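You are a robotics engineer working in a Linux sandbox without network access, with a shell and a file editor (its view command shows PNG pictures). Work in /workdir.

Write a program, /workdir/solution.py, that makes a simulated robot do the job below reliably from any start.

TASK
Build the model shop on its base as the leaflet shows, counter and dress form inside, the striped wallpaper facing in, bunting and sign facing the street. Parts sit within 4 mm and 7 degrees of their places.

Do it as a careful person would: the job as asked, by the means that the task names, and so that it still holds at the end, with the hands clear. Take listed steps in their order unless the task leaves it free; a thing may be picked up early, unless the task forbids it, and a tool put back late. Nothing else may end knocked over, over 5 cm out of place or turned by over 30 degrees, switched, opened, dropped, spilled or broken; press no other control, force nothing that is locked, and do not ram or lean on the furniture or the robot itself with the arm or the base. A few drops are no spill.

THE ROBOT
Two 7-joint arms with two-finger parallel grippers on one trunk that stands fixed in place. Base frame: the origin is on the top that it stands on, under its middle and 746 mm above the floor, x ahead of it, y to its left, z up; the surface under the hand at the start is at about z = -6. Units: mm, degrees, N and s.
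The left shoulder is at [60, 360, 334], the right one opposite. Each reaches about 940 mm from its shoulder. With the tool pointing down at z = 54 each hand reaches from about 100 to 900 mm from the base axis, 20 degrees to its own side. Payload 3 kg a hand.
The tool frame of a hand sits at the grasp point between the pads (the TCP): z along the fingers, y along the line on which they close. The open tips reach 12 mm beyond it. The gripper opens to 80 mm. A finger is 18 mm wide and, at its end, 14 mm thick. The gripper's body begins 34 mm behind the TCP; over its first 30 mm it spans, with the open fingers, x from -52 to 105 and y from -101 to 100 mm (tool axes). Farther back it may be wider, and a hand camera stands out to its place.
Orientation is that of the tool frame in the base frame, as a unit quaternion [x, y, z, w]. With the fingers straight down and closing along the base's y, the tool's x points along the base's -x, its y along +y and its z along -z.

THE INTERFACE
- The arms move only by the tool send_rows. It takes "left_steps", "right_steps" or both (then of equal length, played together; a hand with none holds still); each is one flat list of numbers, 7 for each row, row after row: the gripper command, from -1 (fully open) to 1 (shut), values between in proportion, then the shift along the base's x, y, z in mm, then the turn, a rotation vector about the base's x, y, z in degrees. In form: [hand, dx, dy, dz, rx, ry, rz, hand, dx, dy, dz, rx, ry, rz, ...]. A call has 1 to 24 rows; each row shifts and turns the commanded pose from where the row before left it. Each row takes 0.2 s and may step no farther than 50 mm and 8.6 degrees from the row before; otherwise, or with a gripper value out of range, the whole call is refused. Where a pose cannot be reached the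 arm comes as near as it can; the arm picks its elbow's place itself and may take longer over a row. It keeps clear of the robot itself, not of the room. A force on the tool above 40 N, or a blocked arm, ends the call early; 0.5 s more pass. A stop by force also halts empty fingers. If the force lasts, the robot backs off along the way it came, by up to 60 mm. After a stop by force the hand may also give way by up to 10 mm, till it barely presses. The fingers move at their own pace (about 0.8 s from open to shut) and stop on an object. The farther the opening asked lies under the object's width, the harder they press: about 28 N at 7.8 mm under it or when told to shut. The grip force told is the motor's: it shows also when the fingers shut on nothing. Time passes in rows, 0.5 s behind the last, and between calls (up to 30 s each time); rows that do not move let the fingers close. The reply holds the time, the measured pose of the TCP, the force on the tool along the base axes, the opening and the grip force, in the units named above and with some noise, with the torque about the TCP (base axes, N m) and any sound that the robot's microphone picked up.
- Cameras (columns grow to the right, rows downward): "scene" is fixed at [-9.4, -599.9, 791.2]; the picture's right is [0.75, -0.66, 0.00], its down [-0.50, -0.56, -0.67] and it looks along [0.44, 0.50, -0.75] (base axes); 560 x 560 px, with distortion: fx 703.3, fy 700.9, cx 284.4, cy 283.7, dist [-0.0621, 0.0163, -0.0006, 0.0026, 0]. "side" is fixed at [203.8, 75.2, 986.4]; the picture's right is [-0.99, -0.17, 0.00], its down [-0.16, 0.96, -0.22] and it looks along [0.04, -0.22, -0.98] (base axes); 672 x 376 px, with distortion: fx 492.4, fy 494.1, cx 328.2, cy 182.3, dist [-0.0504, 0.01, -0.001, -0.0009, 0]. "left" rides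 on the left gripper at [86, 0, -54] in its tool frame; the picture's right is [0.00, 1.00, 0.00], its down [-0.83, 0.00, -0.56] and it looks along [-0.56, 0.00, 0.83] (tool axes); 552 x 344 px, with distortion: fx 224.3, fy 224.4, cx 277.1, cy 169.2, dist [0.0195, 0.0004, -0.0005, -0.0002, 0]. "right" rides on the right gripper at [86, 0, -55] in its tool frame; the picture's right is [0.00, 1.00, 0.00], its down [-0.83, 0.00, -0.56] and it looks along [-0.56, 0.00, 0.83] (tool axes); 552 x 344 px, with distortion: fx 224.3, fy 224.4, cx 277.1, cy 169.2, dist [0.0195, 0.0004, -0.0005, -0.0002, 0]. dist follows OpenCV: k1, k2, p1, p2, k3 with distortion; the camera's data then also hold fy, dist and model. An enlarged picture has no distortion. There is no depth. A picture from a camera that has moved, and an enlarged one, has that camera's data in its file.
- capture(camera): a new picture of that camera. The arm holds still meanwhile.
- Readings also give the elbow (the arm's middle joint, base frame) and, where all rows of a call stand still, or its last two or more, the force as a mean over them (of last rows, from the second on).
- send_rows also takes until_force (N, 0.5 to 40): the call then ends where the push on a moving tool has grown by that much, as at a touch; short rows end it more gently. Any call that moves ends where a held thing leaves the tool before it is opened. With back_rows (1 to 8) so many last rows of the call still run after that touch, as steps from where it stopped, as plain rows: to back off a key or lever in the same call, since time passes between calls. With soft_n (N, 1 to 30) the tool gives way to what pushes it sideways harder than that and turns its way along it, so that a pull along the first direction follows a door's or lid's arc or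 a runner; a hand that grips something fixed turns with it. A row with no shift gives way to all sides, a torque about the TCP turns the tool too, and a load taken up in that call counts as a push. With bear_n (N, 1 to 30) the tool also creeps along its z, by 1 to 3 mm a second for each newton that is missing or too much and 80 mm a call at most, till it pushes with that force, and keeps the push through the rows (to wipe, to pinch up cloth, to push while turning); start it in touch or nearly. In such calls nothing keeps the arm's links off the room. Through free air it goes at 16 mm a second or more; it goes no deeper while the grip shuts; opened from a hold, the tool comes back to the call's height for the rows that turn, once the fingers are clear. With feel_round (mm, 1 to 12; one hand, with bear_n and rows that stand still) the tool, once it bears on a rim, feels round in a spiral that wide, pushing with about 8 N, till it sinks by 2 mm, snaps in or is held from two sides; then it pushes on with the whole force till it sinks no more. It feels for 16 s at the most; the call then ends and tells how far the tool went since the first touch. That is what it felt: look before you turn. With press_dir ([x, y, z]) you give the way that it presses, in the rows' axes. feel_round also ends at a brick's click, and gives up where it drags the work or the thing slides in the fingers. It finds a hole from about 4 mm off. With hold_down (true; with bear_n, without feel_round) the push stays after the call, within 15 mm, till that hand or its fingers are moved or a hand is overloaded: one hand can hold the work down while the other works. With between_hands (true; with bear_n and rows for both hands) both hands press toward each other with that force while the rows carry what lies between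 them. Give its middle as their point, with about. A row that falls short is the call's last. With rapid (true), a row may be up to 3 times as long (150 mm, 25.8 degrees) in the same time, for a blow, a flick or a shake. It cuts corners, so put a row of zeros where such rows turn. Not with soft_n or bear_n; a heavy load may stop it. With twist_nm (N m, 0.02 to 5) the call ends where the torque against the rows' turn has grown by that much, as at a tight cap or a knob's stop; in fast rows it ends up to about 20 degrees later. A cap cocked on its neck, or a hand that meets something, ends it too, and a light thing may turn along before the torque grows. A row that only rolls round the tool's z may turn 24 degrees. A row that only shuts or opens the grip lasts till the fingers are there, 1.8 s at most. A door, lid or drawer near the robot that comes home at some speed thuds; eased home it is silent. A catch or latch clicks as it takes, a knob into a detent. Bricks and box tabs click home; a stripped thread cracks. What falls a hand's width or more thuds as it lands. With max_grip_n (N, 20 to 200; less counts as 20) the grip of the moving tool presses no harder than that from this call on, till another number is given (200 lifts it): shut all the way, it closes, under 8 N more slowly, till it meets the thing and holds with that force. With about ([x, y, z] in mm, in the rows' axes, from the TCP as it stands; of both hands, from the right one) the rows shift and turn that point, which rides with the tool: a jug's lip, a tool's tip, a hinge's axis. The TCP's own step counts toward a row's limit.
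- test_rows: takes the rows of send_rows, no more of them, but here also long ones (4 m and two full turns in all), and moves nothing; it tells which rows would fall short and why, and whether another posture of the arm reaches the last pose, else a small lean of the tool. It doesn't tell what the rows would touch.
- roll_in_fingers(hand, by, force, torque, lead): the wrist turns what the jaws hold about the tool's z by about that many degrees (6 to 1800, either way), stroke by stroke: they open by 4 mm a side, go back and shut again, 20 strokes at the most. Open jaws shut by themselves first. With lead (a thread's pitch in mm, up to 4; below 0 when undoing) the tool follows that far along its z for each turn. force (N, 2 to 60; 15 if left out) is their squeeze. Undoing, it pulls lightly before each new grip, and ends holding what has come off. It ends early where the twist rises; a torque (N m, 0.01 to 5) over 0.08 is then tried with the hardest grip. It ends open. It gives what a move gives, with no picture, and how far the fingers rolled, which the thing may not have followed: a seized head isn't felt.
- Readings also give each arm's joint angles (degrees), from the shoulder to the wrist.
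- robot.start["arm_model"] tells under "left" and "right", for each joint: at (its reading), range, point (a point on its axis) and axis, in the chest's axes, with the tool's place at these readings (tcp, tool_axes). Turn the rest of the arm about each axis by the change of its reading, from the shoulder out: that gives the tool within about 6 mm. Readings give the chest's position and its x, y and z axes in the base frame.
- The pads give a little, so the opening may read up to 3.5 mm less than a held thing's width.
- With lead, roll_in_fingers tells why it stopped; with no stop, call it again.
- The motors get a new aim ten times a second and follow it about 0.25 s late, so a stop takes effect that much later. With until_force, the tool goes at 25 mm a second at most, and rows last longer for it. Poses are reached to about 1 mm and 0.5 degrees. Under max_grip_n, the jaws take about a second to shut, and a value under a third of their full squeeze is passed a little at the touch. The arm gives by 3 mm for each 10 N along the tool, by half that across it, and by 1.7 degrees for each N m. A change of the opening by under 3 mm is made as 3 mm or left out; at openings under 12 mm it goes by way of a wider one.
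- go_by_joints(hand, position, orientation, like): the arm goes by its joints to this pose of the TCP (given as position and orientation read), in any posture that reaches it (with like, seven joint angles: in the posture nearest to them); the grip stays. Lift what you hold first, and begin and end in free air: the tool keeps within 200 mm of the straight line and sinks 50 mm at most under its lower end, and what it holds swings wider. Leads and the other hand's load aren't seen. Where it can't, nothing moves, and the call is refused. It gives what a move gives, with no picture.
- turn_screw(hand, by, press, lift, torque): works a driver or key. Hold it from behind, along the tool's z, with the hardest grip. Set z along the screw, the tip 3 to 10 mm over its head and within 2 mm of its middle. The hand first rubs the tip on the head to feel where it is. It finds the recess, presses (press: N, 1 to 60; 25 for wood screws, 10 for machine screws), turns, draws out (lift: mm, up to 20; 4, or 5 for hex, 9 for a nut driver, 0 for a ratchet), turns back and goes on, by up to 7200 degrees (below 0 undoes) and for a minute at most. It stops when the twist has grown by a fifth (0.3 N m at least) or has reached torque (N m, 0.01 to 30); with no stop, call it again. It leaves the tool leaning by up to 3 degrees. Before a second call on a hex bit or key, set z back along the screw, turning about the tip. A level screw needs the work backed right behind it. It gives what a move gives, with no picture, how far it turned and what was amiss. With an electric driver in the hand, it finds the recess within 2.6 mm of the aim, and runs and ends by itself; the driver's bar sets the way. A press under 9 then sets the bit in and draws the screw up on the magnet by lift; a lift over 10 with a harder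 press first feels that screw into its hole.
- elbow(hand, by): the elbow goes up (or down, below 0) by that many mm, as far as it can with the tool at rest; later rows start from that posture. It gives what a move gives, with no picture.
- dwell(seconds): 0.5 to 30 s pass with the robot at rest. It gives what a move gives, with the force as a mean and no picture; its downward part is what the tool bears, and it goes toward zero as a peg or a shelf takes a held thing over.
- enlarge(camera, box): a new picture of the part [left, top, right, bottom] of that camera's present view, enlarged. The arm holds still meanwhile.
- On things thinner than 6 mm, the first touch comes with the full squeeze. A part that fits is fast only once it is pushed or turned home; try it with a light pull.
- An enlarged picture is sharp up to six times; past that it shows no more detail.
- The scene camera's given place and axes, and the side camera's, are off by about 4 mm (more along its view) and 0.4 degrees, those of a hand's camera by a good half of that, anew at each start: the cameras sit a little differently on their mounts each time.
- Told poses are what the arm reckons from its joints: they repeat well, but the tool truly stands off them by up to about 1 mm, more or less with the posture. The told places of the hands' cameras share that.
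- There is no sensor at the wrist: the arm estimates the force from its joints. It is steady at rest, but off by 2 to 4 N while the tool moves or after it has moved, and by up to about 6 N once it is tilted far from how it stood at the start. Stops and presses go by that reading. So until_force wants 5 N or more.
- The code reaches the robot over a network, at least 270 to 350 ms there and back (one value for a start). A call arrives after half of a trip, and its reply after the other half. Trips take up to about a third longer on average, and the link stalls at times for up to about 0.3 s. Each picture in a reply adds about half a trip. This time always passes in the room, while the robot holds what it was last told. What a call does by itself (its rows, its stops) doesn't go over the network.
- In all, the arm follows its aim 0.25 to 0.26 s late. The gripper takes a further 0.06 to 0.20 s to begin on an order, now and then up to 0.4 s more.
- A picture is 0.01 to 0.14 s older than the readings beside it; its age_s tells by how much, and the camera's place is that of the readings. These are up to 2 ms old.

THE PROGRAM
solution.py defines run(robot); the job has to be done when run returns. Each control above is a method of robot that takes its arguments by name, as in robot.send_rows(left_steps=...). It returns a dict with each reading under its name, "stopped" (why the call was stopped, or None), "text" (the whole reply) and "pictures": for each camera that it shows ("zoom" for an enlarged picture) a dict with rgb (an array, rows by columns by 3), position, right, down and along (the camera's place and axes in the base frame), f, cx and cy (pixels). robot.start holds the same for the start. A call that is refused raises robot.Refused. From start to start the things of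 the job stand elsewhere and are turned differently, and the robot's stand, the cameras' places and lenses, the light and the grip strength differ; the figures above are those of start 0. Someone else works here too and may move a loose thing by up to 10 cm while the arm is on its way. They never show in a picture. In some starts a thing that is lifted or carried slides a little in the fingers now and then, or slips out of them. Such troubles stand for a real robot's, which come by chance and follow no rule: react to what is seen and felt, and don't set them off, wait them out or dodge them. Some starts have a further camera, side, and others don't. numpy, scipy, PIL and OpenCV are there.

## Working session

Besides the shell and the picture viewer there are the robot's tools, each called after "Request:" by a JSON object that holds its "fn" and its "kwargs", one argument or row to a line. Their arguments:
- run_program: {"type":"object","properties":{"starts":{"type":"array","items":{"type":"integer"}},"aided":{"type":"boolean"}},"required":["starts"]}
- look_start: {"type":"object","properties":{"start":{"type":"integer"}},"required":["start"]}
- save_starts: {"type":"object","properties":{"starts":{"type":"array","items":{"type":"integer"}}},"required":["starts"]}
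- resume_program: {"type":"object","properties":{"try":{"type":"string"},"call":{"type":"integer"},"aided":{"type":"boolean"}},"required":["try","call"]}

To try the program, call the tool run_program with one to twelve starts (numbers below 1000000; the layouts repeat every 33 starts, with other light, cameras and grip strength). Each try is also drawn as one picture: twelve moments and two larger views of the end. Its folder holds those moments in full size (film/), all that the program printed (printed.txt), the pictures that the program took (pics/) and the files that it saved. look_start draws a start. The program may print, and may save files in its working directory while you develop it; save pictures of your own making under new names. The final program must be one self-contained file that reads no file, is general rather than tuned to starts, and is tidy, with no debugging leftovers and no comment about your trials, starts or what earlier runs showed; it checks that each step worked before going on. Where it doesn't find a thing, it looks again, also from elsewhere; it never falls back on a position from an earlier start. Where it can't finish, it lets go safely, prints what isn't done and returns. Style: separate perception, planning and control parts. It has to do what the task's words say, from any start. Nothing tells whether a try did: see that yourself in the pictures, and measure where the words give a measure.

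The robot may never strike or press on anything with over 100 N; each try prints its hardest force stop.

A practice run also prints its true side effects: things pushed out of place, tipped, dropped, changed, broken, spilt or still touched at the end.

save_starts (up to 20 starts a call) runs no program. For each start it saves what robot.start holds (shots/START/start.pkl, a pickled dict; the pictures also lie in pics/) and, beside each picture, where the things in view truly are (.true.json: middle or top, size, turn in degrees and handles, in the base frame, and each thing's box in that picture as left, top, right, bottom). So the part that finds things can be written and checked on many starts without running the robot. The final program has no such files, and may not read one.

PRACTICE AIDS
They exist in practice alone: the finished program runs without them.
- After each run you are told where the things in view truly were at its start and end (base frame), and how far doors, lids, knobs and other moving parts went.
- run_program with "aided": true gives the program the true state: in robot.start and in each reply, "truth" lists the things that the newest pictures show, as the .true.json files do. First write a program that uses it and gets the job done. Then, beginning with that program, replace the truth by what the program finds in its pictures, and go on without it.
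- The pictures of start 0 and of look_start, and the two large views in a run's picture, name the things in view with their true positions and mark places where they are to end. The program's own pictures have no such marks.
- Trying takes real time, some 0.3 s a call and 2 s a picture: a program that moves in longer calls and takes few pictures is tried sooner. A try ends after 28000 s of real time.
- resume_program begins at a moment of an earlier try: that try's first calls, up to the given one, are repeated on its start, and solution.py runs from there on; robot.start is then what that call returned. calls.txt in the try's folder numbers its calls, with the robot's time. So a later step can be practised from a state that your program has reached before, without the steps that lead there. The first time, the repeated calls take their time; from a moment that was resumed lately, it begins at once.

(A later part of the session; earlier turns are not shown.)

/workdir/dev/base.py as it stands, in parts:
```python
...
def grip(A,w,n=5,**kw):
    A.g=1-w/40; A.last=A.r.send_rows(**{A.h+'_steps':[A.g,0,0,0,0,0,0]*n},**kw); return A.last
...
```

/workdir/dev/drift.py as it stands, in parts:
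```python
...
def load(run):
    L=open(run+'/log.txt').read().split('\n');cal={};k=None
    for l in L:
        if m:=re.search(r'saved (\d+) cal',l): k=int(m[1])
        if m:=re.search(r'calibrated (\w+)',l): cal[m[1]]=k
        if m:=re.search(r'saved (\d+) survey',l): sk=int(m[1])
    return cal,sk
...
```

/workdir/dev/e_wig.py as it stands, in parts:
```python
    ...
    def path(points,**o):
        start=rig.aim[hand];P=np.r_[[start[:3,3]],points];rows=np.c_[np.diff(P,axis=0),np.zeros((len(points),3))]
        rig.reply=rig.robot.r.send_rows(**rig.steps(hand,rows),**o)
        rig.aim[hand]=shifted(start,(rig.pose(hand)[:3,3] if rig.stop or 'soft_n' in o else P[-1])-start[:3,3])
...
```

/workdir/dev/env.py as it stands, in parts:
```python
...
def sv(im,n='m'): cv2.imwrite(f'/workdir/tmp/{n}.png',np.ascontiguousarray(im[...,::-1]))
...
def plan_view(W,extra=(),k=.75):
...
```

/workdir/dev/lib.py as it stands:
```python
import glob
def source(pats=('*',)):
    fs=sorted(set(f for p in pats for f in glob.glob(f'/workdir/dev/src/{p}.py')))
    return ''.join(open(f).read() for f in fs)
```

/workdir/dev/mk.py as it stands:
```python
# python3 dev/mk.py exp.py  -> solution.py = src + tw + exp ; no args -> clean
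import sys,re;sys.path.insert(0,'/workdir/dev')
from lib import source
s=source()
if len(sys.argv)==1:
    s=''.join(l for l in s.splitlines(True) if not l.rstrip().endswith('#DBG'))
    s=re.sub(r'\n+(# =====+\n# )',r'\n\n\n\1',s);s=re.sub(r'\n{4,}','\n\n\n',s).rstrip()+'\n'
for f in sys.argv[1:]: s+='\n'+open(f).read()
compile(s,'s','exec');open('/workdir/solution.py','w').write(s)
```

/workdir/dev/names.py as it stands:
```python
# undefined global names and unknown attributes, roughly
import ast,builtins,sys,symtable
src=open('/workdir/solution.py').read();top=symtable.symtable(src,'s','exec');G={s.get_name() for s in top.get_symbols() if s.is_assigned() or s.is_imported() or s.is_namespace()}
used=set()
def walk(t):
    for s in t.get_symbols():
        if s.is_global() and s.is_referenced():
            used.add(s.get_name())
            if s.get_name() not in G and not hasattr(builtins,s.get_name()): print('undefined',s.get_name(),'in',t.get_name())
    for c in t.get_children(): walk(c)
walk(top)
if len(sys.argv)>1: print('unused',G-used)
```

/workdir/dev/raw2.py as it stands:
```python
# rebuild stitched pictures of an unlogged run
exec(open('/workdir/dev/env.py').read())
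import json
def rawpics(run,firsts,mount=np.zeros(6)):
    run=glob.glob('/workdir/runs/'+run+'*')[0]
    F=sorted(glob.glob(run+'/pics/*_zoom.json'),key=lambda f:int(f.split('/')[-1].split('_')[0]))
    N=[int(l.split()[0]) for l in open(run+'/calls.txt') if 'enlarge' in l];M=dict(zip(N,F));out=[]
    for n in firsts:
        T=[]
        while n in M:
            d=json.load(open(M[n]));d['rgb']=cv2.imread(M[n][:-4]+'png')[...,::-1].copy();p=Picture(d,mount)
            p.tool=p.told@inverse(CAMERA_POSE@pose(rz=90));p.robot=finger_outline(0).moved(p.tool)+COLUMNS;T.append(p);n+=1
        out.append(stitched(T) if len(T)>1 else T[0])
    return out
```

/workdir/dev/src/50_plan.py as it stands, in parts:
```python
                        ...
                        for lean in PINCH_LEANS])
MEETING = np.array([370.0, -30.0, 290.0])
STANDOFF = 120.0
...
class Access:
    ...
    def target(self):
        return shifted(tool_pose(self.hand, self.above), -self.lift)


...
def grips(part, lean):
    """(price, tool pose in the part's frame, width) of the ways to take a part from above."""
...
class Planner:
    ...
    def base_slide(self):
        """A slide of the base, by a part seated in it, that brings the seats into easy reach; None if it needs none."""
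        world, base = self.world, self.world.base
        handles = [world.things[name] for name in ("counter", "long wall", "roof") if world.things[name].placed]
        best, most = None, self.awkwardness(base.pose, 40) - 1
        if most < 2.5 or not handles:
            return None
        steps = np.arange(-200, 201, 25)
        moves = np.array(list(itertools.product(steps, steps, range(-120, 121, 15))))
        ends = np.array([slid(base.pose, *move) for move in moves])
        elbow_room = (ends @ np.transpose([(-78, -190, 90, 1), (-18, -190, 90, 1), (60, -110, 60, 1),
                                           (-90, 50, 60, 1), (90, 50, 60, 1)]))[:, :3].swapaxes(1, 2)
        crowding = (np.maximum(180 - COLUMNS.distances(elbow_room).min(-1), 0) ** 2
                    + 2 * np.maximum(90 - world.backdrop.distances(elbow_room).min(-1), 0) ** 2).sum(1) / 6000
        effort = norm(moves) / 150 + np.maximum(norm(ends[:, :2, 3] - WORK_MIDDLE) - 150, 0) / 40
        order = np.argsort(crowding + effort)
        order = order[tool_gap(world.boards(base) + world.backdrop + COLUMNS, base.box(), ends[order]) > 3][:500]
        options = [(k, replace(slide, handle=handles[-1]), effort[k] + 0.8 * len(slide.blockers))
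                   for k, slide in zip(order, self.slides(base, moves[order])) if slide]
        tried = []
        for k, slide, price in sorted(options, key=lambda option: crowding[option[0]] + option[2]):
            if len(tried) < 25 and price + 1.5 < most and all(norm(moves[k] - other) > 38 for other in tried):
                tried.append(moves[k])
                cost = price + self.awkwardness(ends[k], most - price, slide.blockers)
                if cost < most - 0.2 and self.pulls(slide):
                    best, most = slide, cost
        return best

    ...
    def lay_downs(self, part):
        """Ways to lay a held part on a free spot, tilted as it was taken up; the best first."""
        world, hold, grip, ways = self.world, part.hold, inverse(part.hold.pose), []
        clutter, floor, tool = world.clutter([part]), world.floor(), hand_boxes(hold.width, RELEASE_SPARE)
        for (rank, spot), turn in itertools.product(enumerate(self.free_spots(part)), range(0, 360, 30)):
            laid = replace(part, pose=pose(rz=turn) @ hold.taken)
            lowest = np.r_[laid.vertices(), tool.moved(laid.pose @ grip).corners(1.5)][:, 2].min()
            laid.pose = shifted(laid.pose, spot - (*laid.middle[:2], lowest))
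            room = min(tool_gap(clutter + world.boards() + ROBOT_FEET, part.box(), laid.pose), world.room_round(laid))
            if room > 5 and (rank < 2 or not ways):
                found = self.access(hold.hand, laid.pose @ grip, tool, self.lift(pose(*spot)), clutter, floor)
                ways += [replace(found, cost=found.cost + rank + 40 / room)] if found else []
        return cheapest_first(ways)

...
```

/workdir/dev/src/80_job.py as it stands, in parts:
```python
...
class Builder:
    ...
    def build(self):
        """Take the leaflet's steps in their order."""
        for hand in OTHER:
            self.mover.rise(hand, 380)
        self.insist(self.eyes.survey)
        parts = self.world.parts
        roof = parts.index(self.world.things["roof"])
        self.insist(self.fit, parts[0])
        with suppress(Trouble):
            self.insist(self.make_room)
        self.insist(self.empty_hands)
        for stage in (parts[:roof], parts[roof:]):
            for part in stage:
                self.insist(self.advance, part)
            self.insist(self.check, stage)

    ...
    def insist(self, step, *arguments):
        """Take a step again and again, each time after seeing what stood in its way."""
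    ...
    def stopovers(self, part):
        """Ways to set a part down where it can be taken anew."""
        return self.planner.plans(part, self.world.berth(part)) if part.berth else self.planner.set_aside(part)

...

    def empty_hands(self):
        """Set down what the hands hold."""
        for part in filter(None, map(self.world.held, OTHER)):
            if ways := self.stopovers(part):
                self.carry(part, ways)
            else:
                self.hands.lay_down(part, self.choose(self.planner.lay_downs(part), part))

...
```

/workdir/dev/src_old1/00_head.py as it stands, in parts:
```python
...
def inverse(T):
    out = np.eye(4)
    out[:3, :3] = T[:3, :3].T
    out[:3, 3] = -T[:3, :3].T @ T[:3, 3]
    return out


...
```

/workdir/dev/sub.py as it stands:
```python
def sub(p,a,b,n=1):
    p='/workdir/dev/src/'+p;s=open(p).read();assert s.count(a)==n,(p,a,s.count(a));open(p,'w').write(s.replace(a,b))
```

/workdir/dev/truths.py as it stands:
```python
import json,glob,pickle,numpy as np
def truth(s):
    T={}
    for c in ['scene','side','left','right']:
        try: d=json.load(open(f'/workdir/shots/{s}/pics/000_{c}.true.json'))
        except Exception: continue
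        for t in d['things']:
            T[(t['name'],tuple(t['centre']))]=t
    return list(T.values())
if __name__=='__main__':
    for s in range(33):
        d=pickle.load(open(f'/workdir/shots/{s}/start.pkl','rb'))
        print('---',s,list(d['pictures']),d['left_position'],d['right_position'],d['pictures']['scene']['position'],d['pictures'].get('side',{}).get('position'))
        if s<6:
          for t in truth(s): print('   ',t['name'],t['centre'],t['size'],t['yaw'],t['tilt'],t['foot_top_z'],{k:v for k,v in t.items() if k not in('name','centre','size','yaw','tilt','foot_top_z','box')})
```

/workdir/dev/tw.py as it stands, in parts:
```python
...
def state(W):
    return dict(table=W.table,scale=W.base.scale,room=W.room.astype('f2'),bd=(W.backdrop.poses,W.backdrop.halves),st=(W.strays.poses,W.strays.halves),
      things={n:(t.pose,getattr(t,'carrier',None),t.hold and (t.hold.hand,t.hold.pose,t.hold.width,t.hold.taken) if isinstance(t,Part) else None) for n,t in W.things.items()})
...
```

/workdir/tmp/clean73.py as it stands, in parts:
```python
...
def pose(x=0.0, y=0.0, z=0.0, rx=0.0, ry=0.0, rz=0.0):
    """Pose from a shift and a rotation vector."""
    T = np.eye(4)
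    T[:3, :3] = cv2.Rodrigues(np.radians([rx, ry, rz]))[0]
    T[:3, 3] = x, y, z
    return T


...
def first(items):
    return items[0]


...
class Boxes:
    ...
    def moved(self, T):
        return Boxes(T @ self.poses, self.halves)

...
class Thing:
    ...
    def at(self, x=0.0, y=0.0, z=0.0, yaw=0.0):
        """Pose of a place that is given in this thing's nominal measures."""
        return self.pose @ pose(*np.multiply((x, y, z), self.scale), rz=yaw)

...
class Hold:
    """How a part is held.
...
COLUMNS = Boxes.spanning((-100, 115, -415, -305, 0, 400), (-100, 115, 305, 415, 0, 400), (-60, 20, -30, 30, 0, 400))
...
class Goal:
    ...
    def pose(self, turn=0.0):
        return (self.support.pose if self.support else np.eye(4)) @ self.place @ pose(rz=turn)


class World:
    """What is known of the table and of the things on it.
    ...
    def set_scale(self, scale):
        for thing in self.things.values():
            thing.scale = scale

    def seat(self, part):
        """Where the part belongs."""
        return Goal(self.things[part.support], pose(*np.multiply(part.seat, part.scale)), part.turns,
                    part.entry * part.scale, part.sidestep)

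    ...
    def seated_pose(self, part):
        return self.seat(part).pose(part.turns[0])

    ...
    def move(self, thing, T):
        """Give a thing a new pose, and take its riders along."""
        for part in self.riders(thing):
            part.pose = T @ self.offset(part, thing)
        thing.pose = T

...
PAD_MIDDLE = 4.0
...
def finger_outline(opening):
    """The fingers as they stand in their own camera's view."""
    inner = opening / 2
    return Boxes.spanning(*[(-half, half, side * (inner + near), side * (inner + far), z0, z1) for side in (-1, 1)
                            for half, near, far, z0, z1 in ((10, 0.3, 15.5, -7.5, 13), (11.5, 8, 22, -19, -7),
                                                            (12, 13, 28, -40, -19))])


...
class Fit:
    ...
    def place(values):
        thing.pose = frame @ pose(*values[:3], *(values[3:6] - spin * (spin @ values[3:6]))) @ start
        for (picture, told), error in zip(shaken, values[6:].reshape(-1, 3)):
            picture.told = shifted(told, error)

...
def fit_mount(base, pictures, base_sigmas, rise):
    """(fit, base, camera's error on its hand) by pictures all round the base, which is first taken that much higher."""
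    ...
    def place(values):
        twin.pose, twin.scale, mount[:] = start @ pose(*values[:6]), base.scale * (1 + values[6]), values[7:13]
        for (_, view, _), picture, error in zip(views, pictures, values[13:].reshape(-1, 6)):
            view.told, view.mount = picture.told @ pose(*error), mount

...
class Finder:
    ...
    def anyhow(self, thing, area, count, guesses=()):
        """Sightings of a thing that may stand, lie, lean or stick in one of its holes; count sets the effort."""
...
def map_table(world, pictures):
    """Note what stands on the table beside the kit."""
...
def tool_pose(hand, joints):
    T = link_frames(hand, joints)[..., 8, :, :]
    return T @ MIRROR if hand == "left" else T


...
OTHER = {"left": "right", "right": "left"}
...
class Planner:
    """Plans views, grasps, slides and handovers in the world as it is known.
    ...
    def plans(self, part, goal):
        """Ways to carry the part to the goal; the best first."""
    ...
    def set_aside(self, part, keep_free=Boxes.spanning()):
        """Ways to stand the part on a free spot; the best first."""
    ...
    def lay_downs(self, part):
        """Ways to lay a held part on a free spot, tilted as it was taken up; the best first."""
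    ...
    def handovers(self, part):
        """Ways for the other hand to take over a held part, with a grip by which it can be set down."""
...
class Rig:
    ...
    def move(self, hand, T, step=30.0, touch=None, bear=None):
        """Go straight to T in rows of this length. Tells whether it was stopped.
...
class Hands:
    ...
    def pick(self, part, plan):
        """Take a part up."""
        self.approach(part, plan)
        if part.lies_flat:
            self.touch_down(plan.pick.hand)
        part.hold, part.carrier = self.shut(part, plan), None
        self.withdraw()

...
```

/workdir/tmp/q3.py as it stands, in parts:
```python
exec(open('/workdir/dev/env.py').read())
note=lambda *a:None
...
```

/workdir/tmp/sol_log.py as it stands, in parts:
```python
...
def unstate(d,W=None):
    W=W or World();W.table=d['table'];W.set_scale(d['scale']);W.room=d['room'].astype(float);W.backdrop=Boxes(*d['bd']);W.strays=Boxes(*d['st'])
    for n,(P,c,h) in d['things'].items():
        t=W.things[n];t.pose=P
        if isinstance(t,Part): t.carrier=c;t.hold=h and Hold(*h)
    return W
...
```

```bash
cd /workdir; cat > tmp/r234.py <<'E'
exec(open('/workdir/dev/raw2.py').read())
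note=lambda *a:None
R='073_start234'
W=World();W.set_scale(1.0);W.base.pose=pose(289,-184,9,rz=-91);M={}
for hand,F in (('right',[48,51,53,55,57,59]),('left',[64,66,68,70,73,75])):
    P=rawpics(R,F)
    for p in P: p.robot=finger_outline(80).moved(p.tool)+COLUMNS
    fit,tw,m=fit_mount(W.base,P,[4,4,6,.1,.1,2,.03] if not M else [1,1,.5,.1,.1,.5,.003],0);M[hand]=m.copy();W.base.pose=tw.pose;W.set_scale(tw.scale);print(hand,fit.share,tw.scale,m)
s=W.base.scale;W.table=W.base.at(z=-14)[2,3]
W.move(W.rack,pose(411,41,W.table+14*s,rz=-92)@pose(0,-90*s,0))
for n,(x,y,a) in {'roof':(510,-276,100),'chimney':(415,-179,-135),'left pot':(404,-336,0),'middle pot':(474,-115,0),'counter':(176,-349,-24),'stand':(528,-115,0),'dress form':(329,-354,0)}.items(): W.things[n].pose=pose(x,y,W.table,rz=a)
P=rawpics(R,[5,15],M['left'])+rawpics(R,[27,37],M['right'])
for p in P: p.robot=finger_outline(80).moved(p.tool)+COLUMNS
map_table(W,P)
pickle.dump((state(W),M),open('/workdir/tmp/w234.pkl','wb'))
sv(plan_view(W))
pl=Planner(W);c=W.things['counter']
for nm,ps in (('plans',pl.plans(c,W.seat(c))),('aside',pl.set_aside(c))):
    print(nm,[(round(p.cost,1),p.pick.hand,round(np.degrees(np.arcsin(-p.grip[2,0]))),p.grip[:3,3].round(),p.goal.pose()[:2,3].round()) for p in ps[:3]])
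p=ps[0];taken=c.pose.copy()
for sag in (0,-7,7,-12,12):
    c.hold=Hold('right',pose(z=PAD_MIDDLE)@pose(ry=sag)@pose(z=-PAD_MIDDLE)@inverse(p.grip),p.width,taken);c.pose=tool_pose('right',p.place.above)@c.hold.pose
    t=time.time();print(sag,c.hold.pose[2,2].round(2),[len(x) for x in (pl.plans(c,W.seat(c)),pl.set_aside(c),pl.handovers(c),pl.lay_downs(c))],round(time.time()-t,1))
E
python3 tmp/r234.py; grep -n "def state" -A12 dev/tw.py dev/env.py | head -50
```

```text
right 0.9799388633273346 1.0204090200521785 [ 0.77  0.8   3.5  -0.04  0.14 -0.02]
left 0.9823117674693044 1.0192874136790613 [-2.06 -1.71 -4.24  0.06 -0.01 -0.09]
plans []
aside [(np.float64(15.8), 'right', -58, array([14.,  0., 29.]), array([ 130., -135.]))]
0 -0.53 [0, 2, 0, 2] 0.2
-7 -0.42 [0, 0, 0, 0] 0.2
7 -0.63 [1, 3, 0, 3] 0.2
-12 -0.34 [0, 0, 0, 0] 0.2
12 -0.69 [1, 4, 0, 4] 0.2
dev/tw.py:97:def state(W):
dev/tw.py-98-    return dict(table=W.table,scale=W.base.scale,room=W.room.astype('f2'),bd=(W.backdrop.poses,W.backdrop.halves),st=(W.strays.poses,W.strays.halves),
dev/tw.py-99-      things={n:(t.pose,getattr(t,'carrier',None),t.hold and (t.hold.hand,t.hold.pose,t.hold.width,t.hold.taken) if isinstance(t,Part) else None) for n,t in W.things.items()})
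dev/tw.py-100-def unstate(d,W=None):
dev/tw.py-101-    W=W or World();W.table=d['table'];W.set_scale(d['scale']);W.room=d['room'].astype(float);W.backdrop=Boxes(*d['bd']);W.strays=Boxes(*d['st'])
dev/tw.py-102-    for n,(P,c,h) in d['things'].items():
dev/tw.py-103-        t=W.things[n];t.pose=P
dev/tw.py-104-        if isinstance(t,Part): t.carrier=c;t.hold=h and Hold(*h)
dev/tw.py-105-    return W
dev/tw.py-106-def HOOK(kind,*a):
dev/tw.py-107-    if kind=='carry': return DROP(*a)
dev/tw.py-108-    eyes,pics,*more=a;LOG['k']=LOG.get('k',0)+1;note('  saved',LOG['k'],kind)
dev/tw.py-109-    pickle.dump(dict(kind=kind,world=state(eyes.world),pics=[slim(p) for p in pics],name=more and more[0].name,area=more and more[1],truth=list(LOG['all'].values())),open(f"look{LOG['k']:02d}.pkl",'wb'))
```

View /workdir/tmp/m.png

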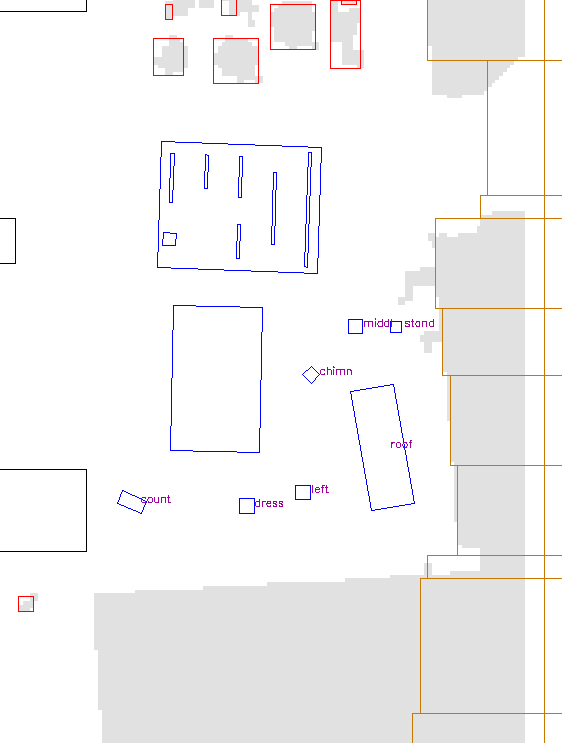

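```bash
cd /workdir; cat dev/sub.py; cat > tmp/p1.py <<'E'
import sys;sys.path.insert(0,'/workdir/dev')
from sub import sub
sub('50_plan.py','''        """Ways to lay a held part on a free spot, tilted as it was taken up; the best first."""
        world, hold, grip, ways''','''        """Ways to lay a held part on a free spot, tipped as little as may be from how it was taken up."""
        hold = part.hold
        attitudes = (hold.taken @ inverse(hold.pose) @ pose(ry=tip) @ hold.pose for tip in TIPS)
        return next(filter(None, (self.layings(part, attitude) for attitude in attitudes)), [])

    def layings(self, part, attitude):
        """Ways to lay a held part on a free spot, tilted like this pose; the best first."""
        world, hold, grip, ways''')
sub('50_plan.py','pose=pose(rz=turn) @ hold.taken)','pose=pose(rz=turn) @ attitude)')
sub('50_plan.py','''MEETING = np''','''# Turns about the closing axis with which a part may be let go: it rocks back, rests on another face, or tips onto one.
TIPS = (0, 8, -8, 16, -16, 90, -90, 45, -45)
MEETING = np''')
sub('80_job.py','''        with suppress(Trouble):
            self.insist(self.empty_hands)
        for hand''','''        for standing in (True, False):
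            with suppress(Trouble):
                self.insist(self.empty_hands, standing)
        for hand''')
sub('80_job.py','''    def empty_hands(self):
        """Set down what the hands hold."""
        for part in filter(None, map(self.world.held, OTHER)):
            if ways := self.stopovers(part):''','''    def empty_hands(self, standing=True):
        """Set down what the hands hold: standing, if that is asked and can be done, or else anyhow."""
        for part in filter(None, map(self.world.held, OTHER)):
            if standing and (ways := self.stopovers(part)):''')
E
python3 tmp/p1.py; cat > tmp/t234.py <<'E'
exec(open('/workdir/dev/env.py').read())
note=lambda *a:None
for f in ('w234','w231'):
  for name in ('counter','stand','dress form','roof','chimney','left pot','lamp','long wall','sign'):
    W=unstate(pickle.load(open(f'/workdir/tmp/{f}.pkl','rb'))[0]);pl=Planner(W);c=W.things[name]
    for t in W.parts[:W.parts.index(c)]: t.pose=W.seated_pose(t);t.carrier=t.support
    c.carrier=None;taken=c.pose.copy();out=[]
    for lean,sag in ((-58,-7),(-58,-20),(58,7),(58,20),(-40,-25)):
        G=list(grips(c,lean))
        if not G: out.append('-');continue
        _,g,w=G[-1]
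        for hand in OTHER:
            c.hold=Hold(hand,pose(z=PAD_MIDDLE)@pose(ry=sag)@pose(z=-PAD_MIDDLE)@inverse(g),w,taken);c.pose=pose(330,-150,150)
            L=pl.lay_downs(c);out.append(round(replace(c,pose=L[0].target@c.hold.pose).tilt) if L else 'NONE')
    print(f,name,out,flush=True)
E
time python3 tmp/t234.py
```

```text
def sub(p,a,b,n=1):
    p='/workdir/dev/src/'+p;s=open(p).read();assert s.count(a)==n,(p,a,s.count(a));open(p,'w').write(s.replace(a,b))
w234 counter [0, 8, 8, 16, 0, 0, 0, 0, 0, 8]
w234 stand [0, 0, 0, 8, 0, 0, 0, 0, 0, 0]
w234 dress form [0, 0, 0, 8, 0, 0, 0, 0, 0, 0]
w234 roof ['-', '-', '-', '-', 0, 0]
w234 chimney [0, 0, 0, 0, 0, 0, 0, 0, 0, 0]
w234 left pot [0, 0, 0, 0, 0, 0, 0, 0, 0, 0]
w234 lamp [0, 0, 0, 0, 0, 0, 0, 0, 0, 0]
w234 long wall ['-', '-', '-', '-', '-']
w234 sign [0, 0, 8, 0, 0, 0, 0, 0, 0, 0]
w231 counter [0, 0, 0, 0, 0, 0, 0, 0, 0, 0]
w231 stand [0, 0, 0, 0, 0, 0, 0, 0, 0, 0]
w231 dress form [0, 0, 0, 0, 0, 0, 0, 0, 0, 0]
w231 roof ['-', '-', '-', '-', 0, 0]
w231 chimney [0, 0, 0, 0, 0, 0, 0, 0, 0, 0]
w231 left pot [0, 0, 0, 0, 0, 0, 0, 0, 0, 0]
w231 lamp [0, 0, 0, 0, 0, 0, 0, 0, 0, 0]
w231 long wall ['-', '-', '-', '-', '-']
w231 sign [0, 0, 0, 0, 0, 0, 0, 0, 0, 0]
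real	0m15.272s
user	0m16.811s
sys	0m0.028s
```

```bash
cd /workdir; python3 dev/mk.py; python3 dev/names.py; cp solution.py tmp/clean75.py; rm -rf dev/src_bak75; cp -r dev/src dev/src_bak75; diff tmp/clean73.py solution.py; awk 'length>120' solution.py | head
```

```text
1452a1453,1454
> # Turns about the closing axis with which a part may be let go: it rocks back, rests on another face, or tips onto one.
> TIPS = (0, 8, -8, 16, -16, 90, -90, 45, -45)
1830c1832,1838
<         """Ways to lay a held part on a free spot, tilted as it was taken up; the best first."""
---
>         """Ways to lay a held part on a free spot, tipped as little as may be from how it was taken up."""
>         hold = part.hold
>         attitudes = (hold.taken @ inverse(hold.pose) @ pose(ry=tip) @ hold.pose for tip in TIPS)
>         return next(filter(None, (self.layings(part, attitude) for attitude in attitudes)), [])
> 
>     def layings(self, part, attitude):
>         """Ways to lay a held part on a free spot, tilted like this pose; the best first."""
1834c1842
<             laid = replace(part, pose=pose(rz=turn) @ hold.taken)
---
>             laid = replace(part, pose=pose(rz=turn) @ attitude)
2666,2667c2674,2676
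<         with suppress(Trouble):
<             self.insist(self.empty_hands)
---
>         for standing in (True, False):
>             with suppress(Trouble):
>                 self.insist(self.empty_hands, standing)
2778,2779c2787,2788
<     def empty_hands(self):
<         """Set down what the hands hold."""
---
>     def empty_hands(self, standing=True):
>         """Set down what the hands hold: standing, if that is asked and can be done, or else anyhow."""
2781c2790
<             if ways := self.stopovers(part):
---
>             if standing and (ways := self.stopovers(part)):
```

Request:
{"fn": "run_program", "kwargs": {
  "starts": [234,239,240,241,242,243]
}}

```text
start 234: the program ran to its end; ended at 1157 s after 687 calls; force stops 0; side effects: none; picture: runs/075_start234/film.png
truly, at the start (base frame, mm): shop base middle [289.0, -184.0, 2.0], turned -91.0 degrees; shop counter middle [176.0, -349.0, 11.0], turned -24.0 degrees; dress form stand middle [528.0, -115.0, 17.0], turned -101.0 degrees; dress form middle [329.0, -354.0, 12.0], turned 114.0 degrees; long shop wall middle [411.0, 41.0, 40.0], turned -92.0 degrees; short shop wall middle [275.0, 90.0, 40.0], turned -92.0 degrees; short shop wall middle [318.0, -3.0, 40.0], turned -92.0 degrees; gate panel middle [321.0, 84.0, 40.0], turned -92.0 degrees; window panel middle [365.0, 42.0, 40.0], turned -92.0 degrees; shop roof middle [510.0, -276.0, 4.0], turned 100.0 degrees; shop sign middle [229.0, 81.0, 17.0], turned -92.0 degrees; chimney middle [415.0, -179.0, 11.0], turned -135.0 degrees; rose pot middle [404.0, -336.0, 10.0], turned -53.0 degrees; rose pot middle [474.0, -115.0, 10.0], turned 63.0 degrees; street lamp middle [227.0, 0.0, 44.0], turned -92.0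 degrees; book page middle [433.0, -557.0, 9.0], turned -87.0 degrees
truly, at the end (base frame, mm): shop base middle [262.0, -136.0, 2.0], turned 166.0 degrees; shop counter middle [285.0, -169.0, 16.0], turned 165.0 degrees; dress form stand middle [229.0, -148.0, 22.0], turned 142.0 degrees; dress form middle [229.0, -148.0, 47.0], turned 106.0 degrees; long shop wall middle [250.0, -182.0, 40.0], turned 166.0 degrees; short shop wall middle [328.0, -176.0, 40.0], turned 76.0 degrees; short shop wall middle [184.0, -139.0, 40.0], turned -104.0 degrees; gate panel middle [310.0, -145.0, 40.0], turned 166.0 degrees; window panel middle [235.0, -125.0, 40.0], turned 166.0 degrees; shop roof middle [256.0, -158.0, 84.0], turned 165.0 degrees; shop sign middle [272.0, -145.0, 102.0], turned 166.0 degrees; chimney middle [199.0, -153.0, 101.0], turned -105.0 degrees; rose pot middle [348.0, -120.0, 16.0], turned 41.0 degrees; rose pot middle [289.0, -105.0, 16.0], turned 36.0 degrees; street lamp middle [195.0, -78.0, 44.0], turned -14.0 degrees; spacer strip middle [249.0, -714.0, 7.0], turned 3.0 degrees

start 239: the program ran to its end; ended at 1259 s after 722 calls; force stops 0; side effects: none; picture: runs/075_start239/film.png
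truly, at the start (base frame, mm): shop base middle [274.0, -200.0, 2.0], turned -74.0 degrees; shop counter middle [435.0, -382.0, 11.0], turned 21.0 degrees; dress form stand middle [441.0, -43.0, 17.0], turned -64.0 degrees; dress form middle [295.0, -361.0, 12.0], turned -70.0 degrees; long shop wall middle [317.0, 29.0, 39.0], turned -88.0 degrees; short shop wall middle [185.0, 69.0, 39.0], turned -88.0 degrees; short shop wall middle [232.0, -17.0, 39.0], turned -88.0 degrees; gate panel middle [229.0, 65.0, 39.0], turned -88.0 degrees; window panel middle [274.0, 28.0, 39.0], turned -88.0 degrees; shop roof middle [438.0, -240.0, 4.0], turned 100.0 degrees; shop sign middle [142.0, 58.0, 17.0], turned -88.0 degrees; chimney middle [377.0, -424.0, 11.0], turned -8.0 degrees; rose pot middle [374.0, -365.0, 10.0], turned 141.0 degrees; rose pot middle [125.0, -184.0, 10.0], turned 109.0 degrees; street lamp middle [145.0, -20.0, 42.0], turned -88.0 degrees; book page middle [362.0, -547.0, 10.0], turned -90.0 degrees
truly, at the end (base frame, mm): shop base middle [275.0, -153.0, 2.0], turned 169.0 degrees; shop counter middle [298.0, -184.0, 16.0], turned 168.0 degrees; dress form stand middle [244.0, -167.0, 21.0], turned -146.0 degrees; dress form middle [244.0, -167.0, 45.0], turned -70.0 degrees; long shop wall middle [266.0, -198.0, 39.0], turned 169.0 degrees; short shop wall middle [340.0, -188.0, 39.0], turned 78.0 degrees; short shop wall middle [201.0, -160.0, 39.0], turned -101.0 degrees; gate panel middle [321.0, -160.0, 39.0], turned 169.0 degrees; window panel middle [249.0, -145.0, 39.0], turned 169.0 degrees; shop roof middle [269.0, -174.0, 81.0], turned 169.0 degrees; shop sign middle [284.0, -161.0, 97.0], turned 169.0 degrees; chimney middle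 [215.0, -173.0, 96.0], turned 79.0 degrees; rose pot middle [299.0, -122.0, 15.0], turned 145.0 degrees; rose pot middle [355.0, -134.0, 15.0], turned -146.0 degrees; street lamp middle [208.0, -102.0, 42.0], turned 4.0 degrees; spacer strip middle [177.0, -738.0, 7.0], turned 0.0 degrees

start 240: the program ran to its end; ended at 1542 s after 863 calls; force stops 0; side effects: none; picture: runs/075_start240/film.png
truly, at the start (base frame, mm): shop base middle [363.0, -320.0, -2.0], turned -86.0 degrees; shop counter middle [102.0, -485.0, 7.0], turned 139.0 degrees; dress form stand middle [500.0, -157.0, 14.0], turned -52.0 degrees; dress form middle [265.0, -393.0, 8.0], turned 17.0 degrees; long shop wall middle [515.0, -30.0, 38.0], turned -89.0 degrees; short shop wall middle [371.0, 14.0, 38.0], turned -89.0 degrees; short shop wall middle [421.0, -80.0, 38.0], turned -89.0 degrees; gate panel middle [419.0, 10.0, 38.0], turned -89.0 degrees; window panel middle [467.0, -31.0, 38.0], turned -89.0 degrees; shop roof middle [532.0, -419.0, 0.0], turned 63.0 degrees; shop sign middle [324.0, 3.0, 14.0], turned -89.0 degrees; chimney middle [403.0, -538.0, 8.0], turned 107.0 degrees; rose pot middle [334.0, -461.0, 7.0], turned -175.0 degrees; rose pot middle [182.0, -230.0, 7.0], turned -116.0 degrees; street lamp middle [326.0, -82.0, 41.0], turned -89.0 degrees; wall rack middle [420.0, -32.0, -2.0], turned -89.0 degrees
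truly, at the end (base frame, mm): shop base middle [389.0, -296.0, -2.0], turned -143.0 degrees; shop counter middle [431.0, -299.0, 13.0], turned -142.0 degrees; dress form stand middle [378.0, -331.0, 19.0], turned 66.0 degrees; dress form middle [378.0, -331.0, 44.0], turned 59.0 degrees; long shop wall middle [419.0, -336.0, 38.0], turned -143.0 degrees; short shop wall middle [464.0, -268.0, 38.0], turned 127.0 degrees; short shop wall middle [342.0, -362.0, 38.0], turned -53.0 degrees; gate panel middle [427.0, -263.0, 38.0], turned -142.0 degrees; window panel middle [363.0, -311.0, 38.0], turned -143.0 degrees; shop roof middle [404.0, -315.0, 83.0], turned -143.0 degrees; shop sign middle [404.0, -294.0, 101.0], turned -143.0 degrees; chimney middle [364.0, -358.0, 101.0], turned 129.0 degrees; rose pot middle [431.0, -216.0, 12.0], turned 101.0 degrees; rose pot middle [381.0, -255.0, 12.0], turned -16.0 degrees; street lamp middle [299.0, -314.0, 41.0], turned -8.0 degrees; book page middle [297.0, -679.0, 4.0], turned -85.0 degrees

start 241: the program ran to its end; ended at 1482 s after 826 calls; force stops 0; side effects: none; picture: runs/075_start241/film.png
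truly, at the start (base frame, mm): shop base middle [272.0, -303.0, 1.0], turned 161.0 degrees; shop counter middle [304.0, -466.0, 9.0], turned -18.0 degrees; dress form stand middle [330.0, 13.0, 15.0], turned -123.0 degrees; dress form middle [539.0, -286.0, 10.0], turned -114.0 degrees; long shop wall middle [437.0, -97.0, 37.0], turned -90.0 degrees; short shop wall middle [308.0, -54.0, 37.0], turned -90.0 degrees; short shop wall middle [351.0, -140.0, 37.0], turned -90.0 degrees; gate panel middle [351.0, -59.0, 37.0], turned -90.0 degrees; window panel middle [394.0, -97.0, 37.0], turned -90.0 degrees; shop roof middle [440.0, -420.0, 3.0], turned -82.0 degrees; shop sign middle [265.0, -64.0, 15.0], turned -90.0 degrees; chimney middle [130.0, -457.0, 10.0], turned 117.0 degrees; rose pot middle [362.0, -549.0, 9.0], turned 20.0 degrees; rose pot middle [232.0, -566.0, 9.0], turned 157.0 degrees; street lamp middle [265.0, -140.0, 40.0], turned -90.0 degrees; book page middle [439.0, -698.0, 7.0], turned -88.0 degrees
truly, at the end (base frame, mm): shop base middle [322.0, -254.0, 1.0], turned 176.0 degrees; shop counter middle [349.0, -281.0, 14.0], turned -4.0 degrees; dress form stand middle [294.0, -271.0, 20.0], turned -104.0 degrees; dress form middle [294.0, -272.0, 43.0], turned 165.0 degrees; long shop wall middle [318.0, -299.0, 37.0], turned 176.0 degrees; short shop wall middle [390.0, -280.0, 37.0], turned 86.0 degrees; short shop wall middle [251.0, -270.0, 37.0], turned -94.0 degrees; gate panel middle [368.0, -255.0, 37.0], turned 176.0 degrees; window panel middle [295.0, -249.0, 37.0], turned 176.0 degrees; shop roof middle [321.0, -275.0, 78.0], turned 176.0 degrees; shop sign middle [333.0, -261.0, 94.0], turned 176.0 degrees; chimney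 middle [268.0, -281.0, 94.0], turned 176.0 degrees; rose pot middle [342.0, -221.0, 13.0], turned 49.0 degrees; rose pot middle [399.0, -225.0, 13.0], turned -51.0 degrees; street lamp middle [250.0, -213.0, 40.0], turned -20.0 degrees; book page middle [248.0, -703.0, 7.0], turned -88.0 degrees

start 242: the program ran to its end; ended at 1043 s after 604 calls; force stops 0; side effects: none; picture: runs/075_start242/film.png
truly, at the start (base frame, mm): shop base middle [349.0, -192.0, 1.0], turned -85.0 degrees; shop counter middle [501.0, -152.0, 10.0], turned 172.0 degrees; dress form stand middle [203.0, 50.0, 16.0], turned 33.0 degrees; dress form middle [457.0, -321.0, 11.0], turned 75.0 degrees; long shop wall middle [459.0, 47.0, 40.0], turned -88.0 degrees; short shop wall middle [319.0, 89.0, 40.0], turned -88.0 degrees; short shop wall middle [368.0, -2.0, 40.0], turned -88.0 degrees; gate panel middle [365.0, 85.0, 40.0], turned -88.0 degrees; window panel middle [413.0, 46.0, 40.0], turned -88.0 degrees; shop roof middle [276.0, -434.0, 3.0], turned 169.0 degrees; shop sign middle [273.0, 77.0, 16.0], turned -88.0 degrees; chimney middle [440.0, -372.0, 10.0], turned -46.0 degrees; rose pot middle [248.0, -178.0, 9.0], turned -44.0 degrees; rose pot middle [359.0, -321.0, 9.0], turned -108.0 degrees; street lamp middle [276.0, -5.0, 43.0], turned -88.0 degrees; shop leaflet middle [662.0, -217.0, 118.0], turned -89.0 degrees
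truly, at the end (base frame, mm): shop base middle [348.0, -192.0, 1.0], turned -85.0 degrees; shop counter middle [372.0, -159.0, 15.0], turned -85.0 degrees; dress form stand middle [371.0, -219.0, 21.0], turned -18.0 degrees; dress form middle [371.0, -219.0, 46.0], turned 100.0 degrees; long shop wall middle [396.0, -188.0, 40.0], turned -85.0 degrees; short shop wall middle [364.0, -115.0, 40.0], turned -175.0 degrees; short shop wall middle [377.0, -266.0, 40.0], turned 5.0 degrees; gate panel middle [340.0, -143.0, 40.0], turned -85.0 degrees; window panel middle [347.0, -222.0, 40.0], turned -85.0 degrees; shop roof middle [370.0, -190.0, 84.0], turned -85.0 degrees; shop sign middle [353.0, -179.0, 102.0], turned -85.0 degrees; chimney middle [385.0, -245.0, 101.0], turned 5.0 degrees; rose pot middle [304.0, -116.0, 15.0], turned -15.0 degrees; rose pot middle [309.0, -177.0, 15.0], turned -173.0 degrees; street lamp middle [316.0, -276.0, 43.0], turned 95.0 degrees; spacer strip middle [260.0, -725.0, 5.0], turned 4.0 degrees

start 243: the program ran to its end; ended at 1136 s after 663 calls; force stops 0; side effects: none; picture: runs/075_start243/film.png
truly, at the start (base frame, mm): shop base middle [341.0, -212.0, 0.0], turned -74.0 degrees; shop counter middle [321.0, -356.0, 8.0], turned -153.0 degrees; dress form stand middle [210.0, -273.0, 14.0], turned 96.0 degrees; dress form middle [323.0, -427.0, 9.0], turned -173.0 degrees; long shop wall middle [331.0, -14.0, 36.0], turned -86.0 degrees; short shop wall middle [200.0, 21.0, 36.0], turned -86.0 degrees; short shop wall middle [248.0, -62.0, 36.0], turned -86.0 degrees; gate panel middle [243.0, 19.0, 36.0], turned -86.0 degrees; window panel middle [288.0, -17.0, 36.0], turned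 -86.0 degrees; shop roof middle [515.0, -372.0, 2.0], turned 71.0 degrees; shop sign middle [157.0, 8.0, 14.0], turned -86.0 degrees; chimney middle [186.0, -183.0, 9.0], turned -10.0 degrees; rose pot middle [331.0, -511.0, 8.0], turned -145.0 degrees; rose pot middle [212.0, -225.0, 8.0], turned -74.0 degrees; street lamp middle [162.0, -68.0, 39.0], turned -86.0 degrees; book cover middle [373.0, -629.0, 7.0], turned -84.0 degrees
truly, at the end (base frame, mm): shop base middle [369.0, -214.0, 0.0], turned -177.0 degrees; shop counter middle [399.0, -237.0, 13.0], turned 2.0 degrees; dress form stand middle [343.0, -234.0, 19.0], turned 114.0 degrees; dress form middle [343.0, -234.0, 42.0], turned -139.0 degrees; long shop wall middle [371.0, -259.0, 36.0], turned -177.0 degrees; short shop wall middle [439.0, -231.0, 36.0], turned 93.0 degrees; short shop wall middle [300.0, -238.0, 36.0], turned -87.0 degrees; gate panel middle [414.0, -209.0, 36.0], turned -177.0 degrees; window panel middle [342.0, -212.0, 36.0], turned -177.0 degrees; shop roof middle [370.0, -235.0, 77.0], turned -178.0 degrees; shop sign middle [381.0, -219.0, 93.0], turned -177.0 degrees; chimney middle [318.0, -246.0, 93.0], turned 2.0 degrees; rose pot middle [384.0, -179.0, 13.0], turned -97.0 degrees; rose pot middle [442.0, -176.0, 13.0], turned 33.0 degrees; street lamp middle [292.0, -181.0, 39.0], turned -117.0 degrees; spacer strip middle [279.0, -738.0, 5.0], turned 6.0 degrees
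```

```bash
cd /workdir; cat dev/chk.py; cat runs/075_*/printed.txt; python3 dev/chk.py <<'E'
234: 262 -136 2 166,285 -169 16 165,229 -148 22 142,229 -148 47 106,250 -182 40 166,328 -176 40 76,184 -139 40 -104,310 -145 40 166,235 -125 40 166,256 -158 84 165,272 -145 102 166,199 -153 101 -105,348 -120 16 41,289 -105 16 36,195 -78 44 -14
239: 275 -153 2 169,298 -184 16 168,244 -167 21 -146,244 -167 45 -70,266 -198 39 169,340 -188 39 78,201 -160 39 -101,321 -160 39 169,249 -145 39 169,269 -174 81 169,284 -161 97 169,215 -173 96 79,299 -122 15 145,355 -134 15 -146,208 -102 42 4
240: 389 -296 -2 -143,431 -299 13 -142,378 -331 19 66,378 -331 44 59,419 -336 38 -143,464 -268 38 127,342 -362 38 -53,427 -263 38 -142,363 -311 38 -143,404 -315 83 -143,404 -294 101 -143,364 -358 101 129,431 -216 12 101,381 -255 12 -16,299 -314 41 -8
241: 322 -254 1 176,349 -281 14 -4,294 -271 20 -104,294 -272 43 165,318 -299 37 176,390 -280 37 86,251 -270 37 -94,368 -255 37 176,295 -249 37 176,321 -275 78 176,333 -261 94 176,268 -281 94 176,342 -221 13 49,399 -225 13 -51,250 -213 40 -20
242: 348 -192 1 -85,372 -159 15 -85,371 -219 21 -18,371 -219 46 100,396 -188 40 -85,364 -115 40 -175,377 -266 40 5,340 -143 40 -85,347 -222 40 -85,370 -190 84 -85,353 -179 102 -85,385 -245 101 5,304 -116 15 -15,309 -177 15 -173,316 -276 43 95
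243: 369 -214 0 -177,399 -237 13 2,343 -234 19 114,343 -234 42 -139,371 -259 36 -177,439 -231 36 93,300 -238 36 -87,414 -209 36 -177,342 -212 36 -177,370 -235 77 -178,381 -219 93 -177,318 -246 93 2,384 -179 13 -97,442 -176 13 33,292 -181 39 -117
E
```

```text
# stdin: one line per start: "N: x y z yaw, ..." in the order of the reply (base, counter, stand, form, long, short, short, gate, window, roof, sign, chimney, pot, pot, lamp)
exec(open('/workdir/dev/env.py').read())
ORDER=['counter','stand','dress form','long wall','left wall','right wall','gate','window','roof','sign','chimney','left pot','middle pot','lamp']
for line in sys.stdin:
    if ':' not in line: continue
    n,r=line.split(':');R=[[float(x) for x in i.split()]+[0] for i in r.split(',')];best=None
    for s in np.arange(.92,1.08,.004):
        V=World();V.set_scale(s);B=V.base.pose=pose(*R[0][:3],rz=R[0][3])@pose(z=7*s);out=[]
        for p in V.parts:
            p.pose=V.seated_pose(p);c=p.at(z=p.shape.top/2)[:3,3]
            t=min((t for o,t in zip(ORDER,R[1:]) if NAMES[o]==NAMES[p.name]),key=lambda t:norm(t[:3]-c))
            out.append((norm(t[:3]-c),min(abs(wrap(t[3]-R[0][3]-a)) for a in p.turns)*(not p.shape.round),p.name))
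        e=sum(o[0]**2 for o in out)
        if best is None or e<best[0]: best=e,s,out
    _,s,out=best;w=max(out);a=max(out,key=lambda o:o[1]);print(n,f'scale {s:.3f} worst {w[0]:.1f} mm ({w[2]}), {a[1]:.0f} deg ({a[2]})')
234 scale 1.016 worst 1.6 mm (lamp), 1 deg (counter)
239 scale 0.972 worst 1.9 mm (roof), 1 deg (counter)
240 scale 1.056 worst 1.2 mm (roof), 2 deg (chimney)
241 scale 0.956 worst 1.4 mm (middle pot), 0 deg (counter)
242 scale 1.028 worst 1.2 mm (right wall), 0 deg (counter)
243 scale 0.952 worst 1.3 mm (chimney), 1 deg (counter)
```

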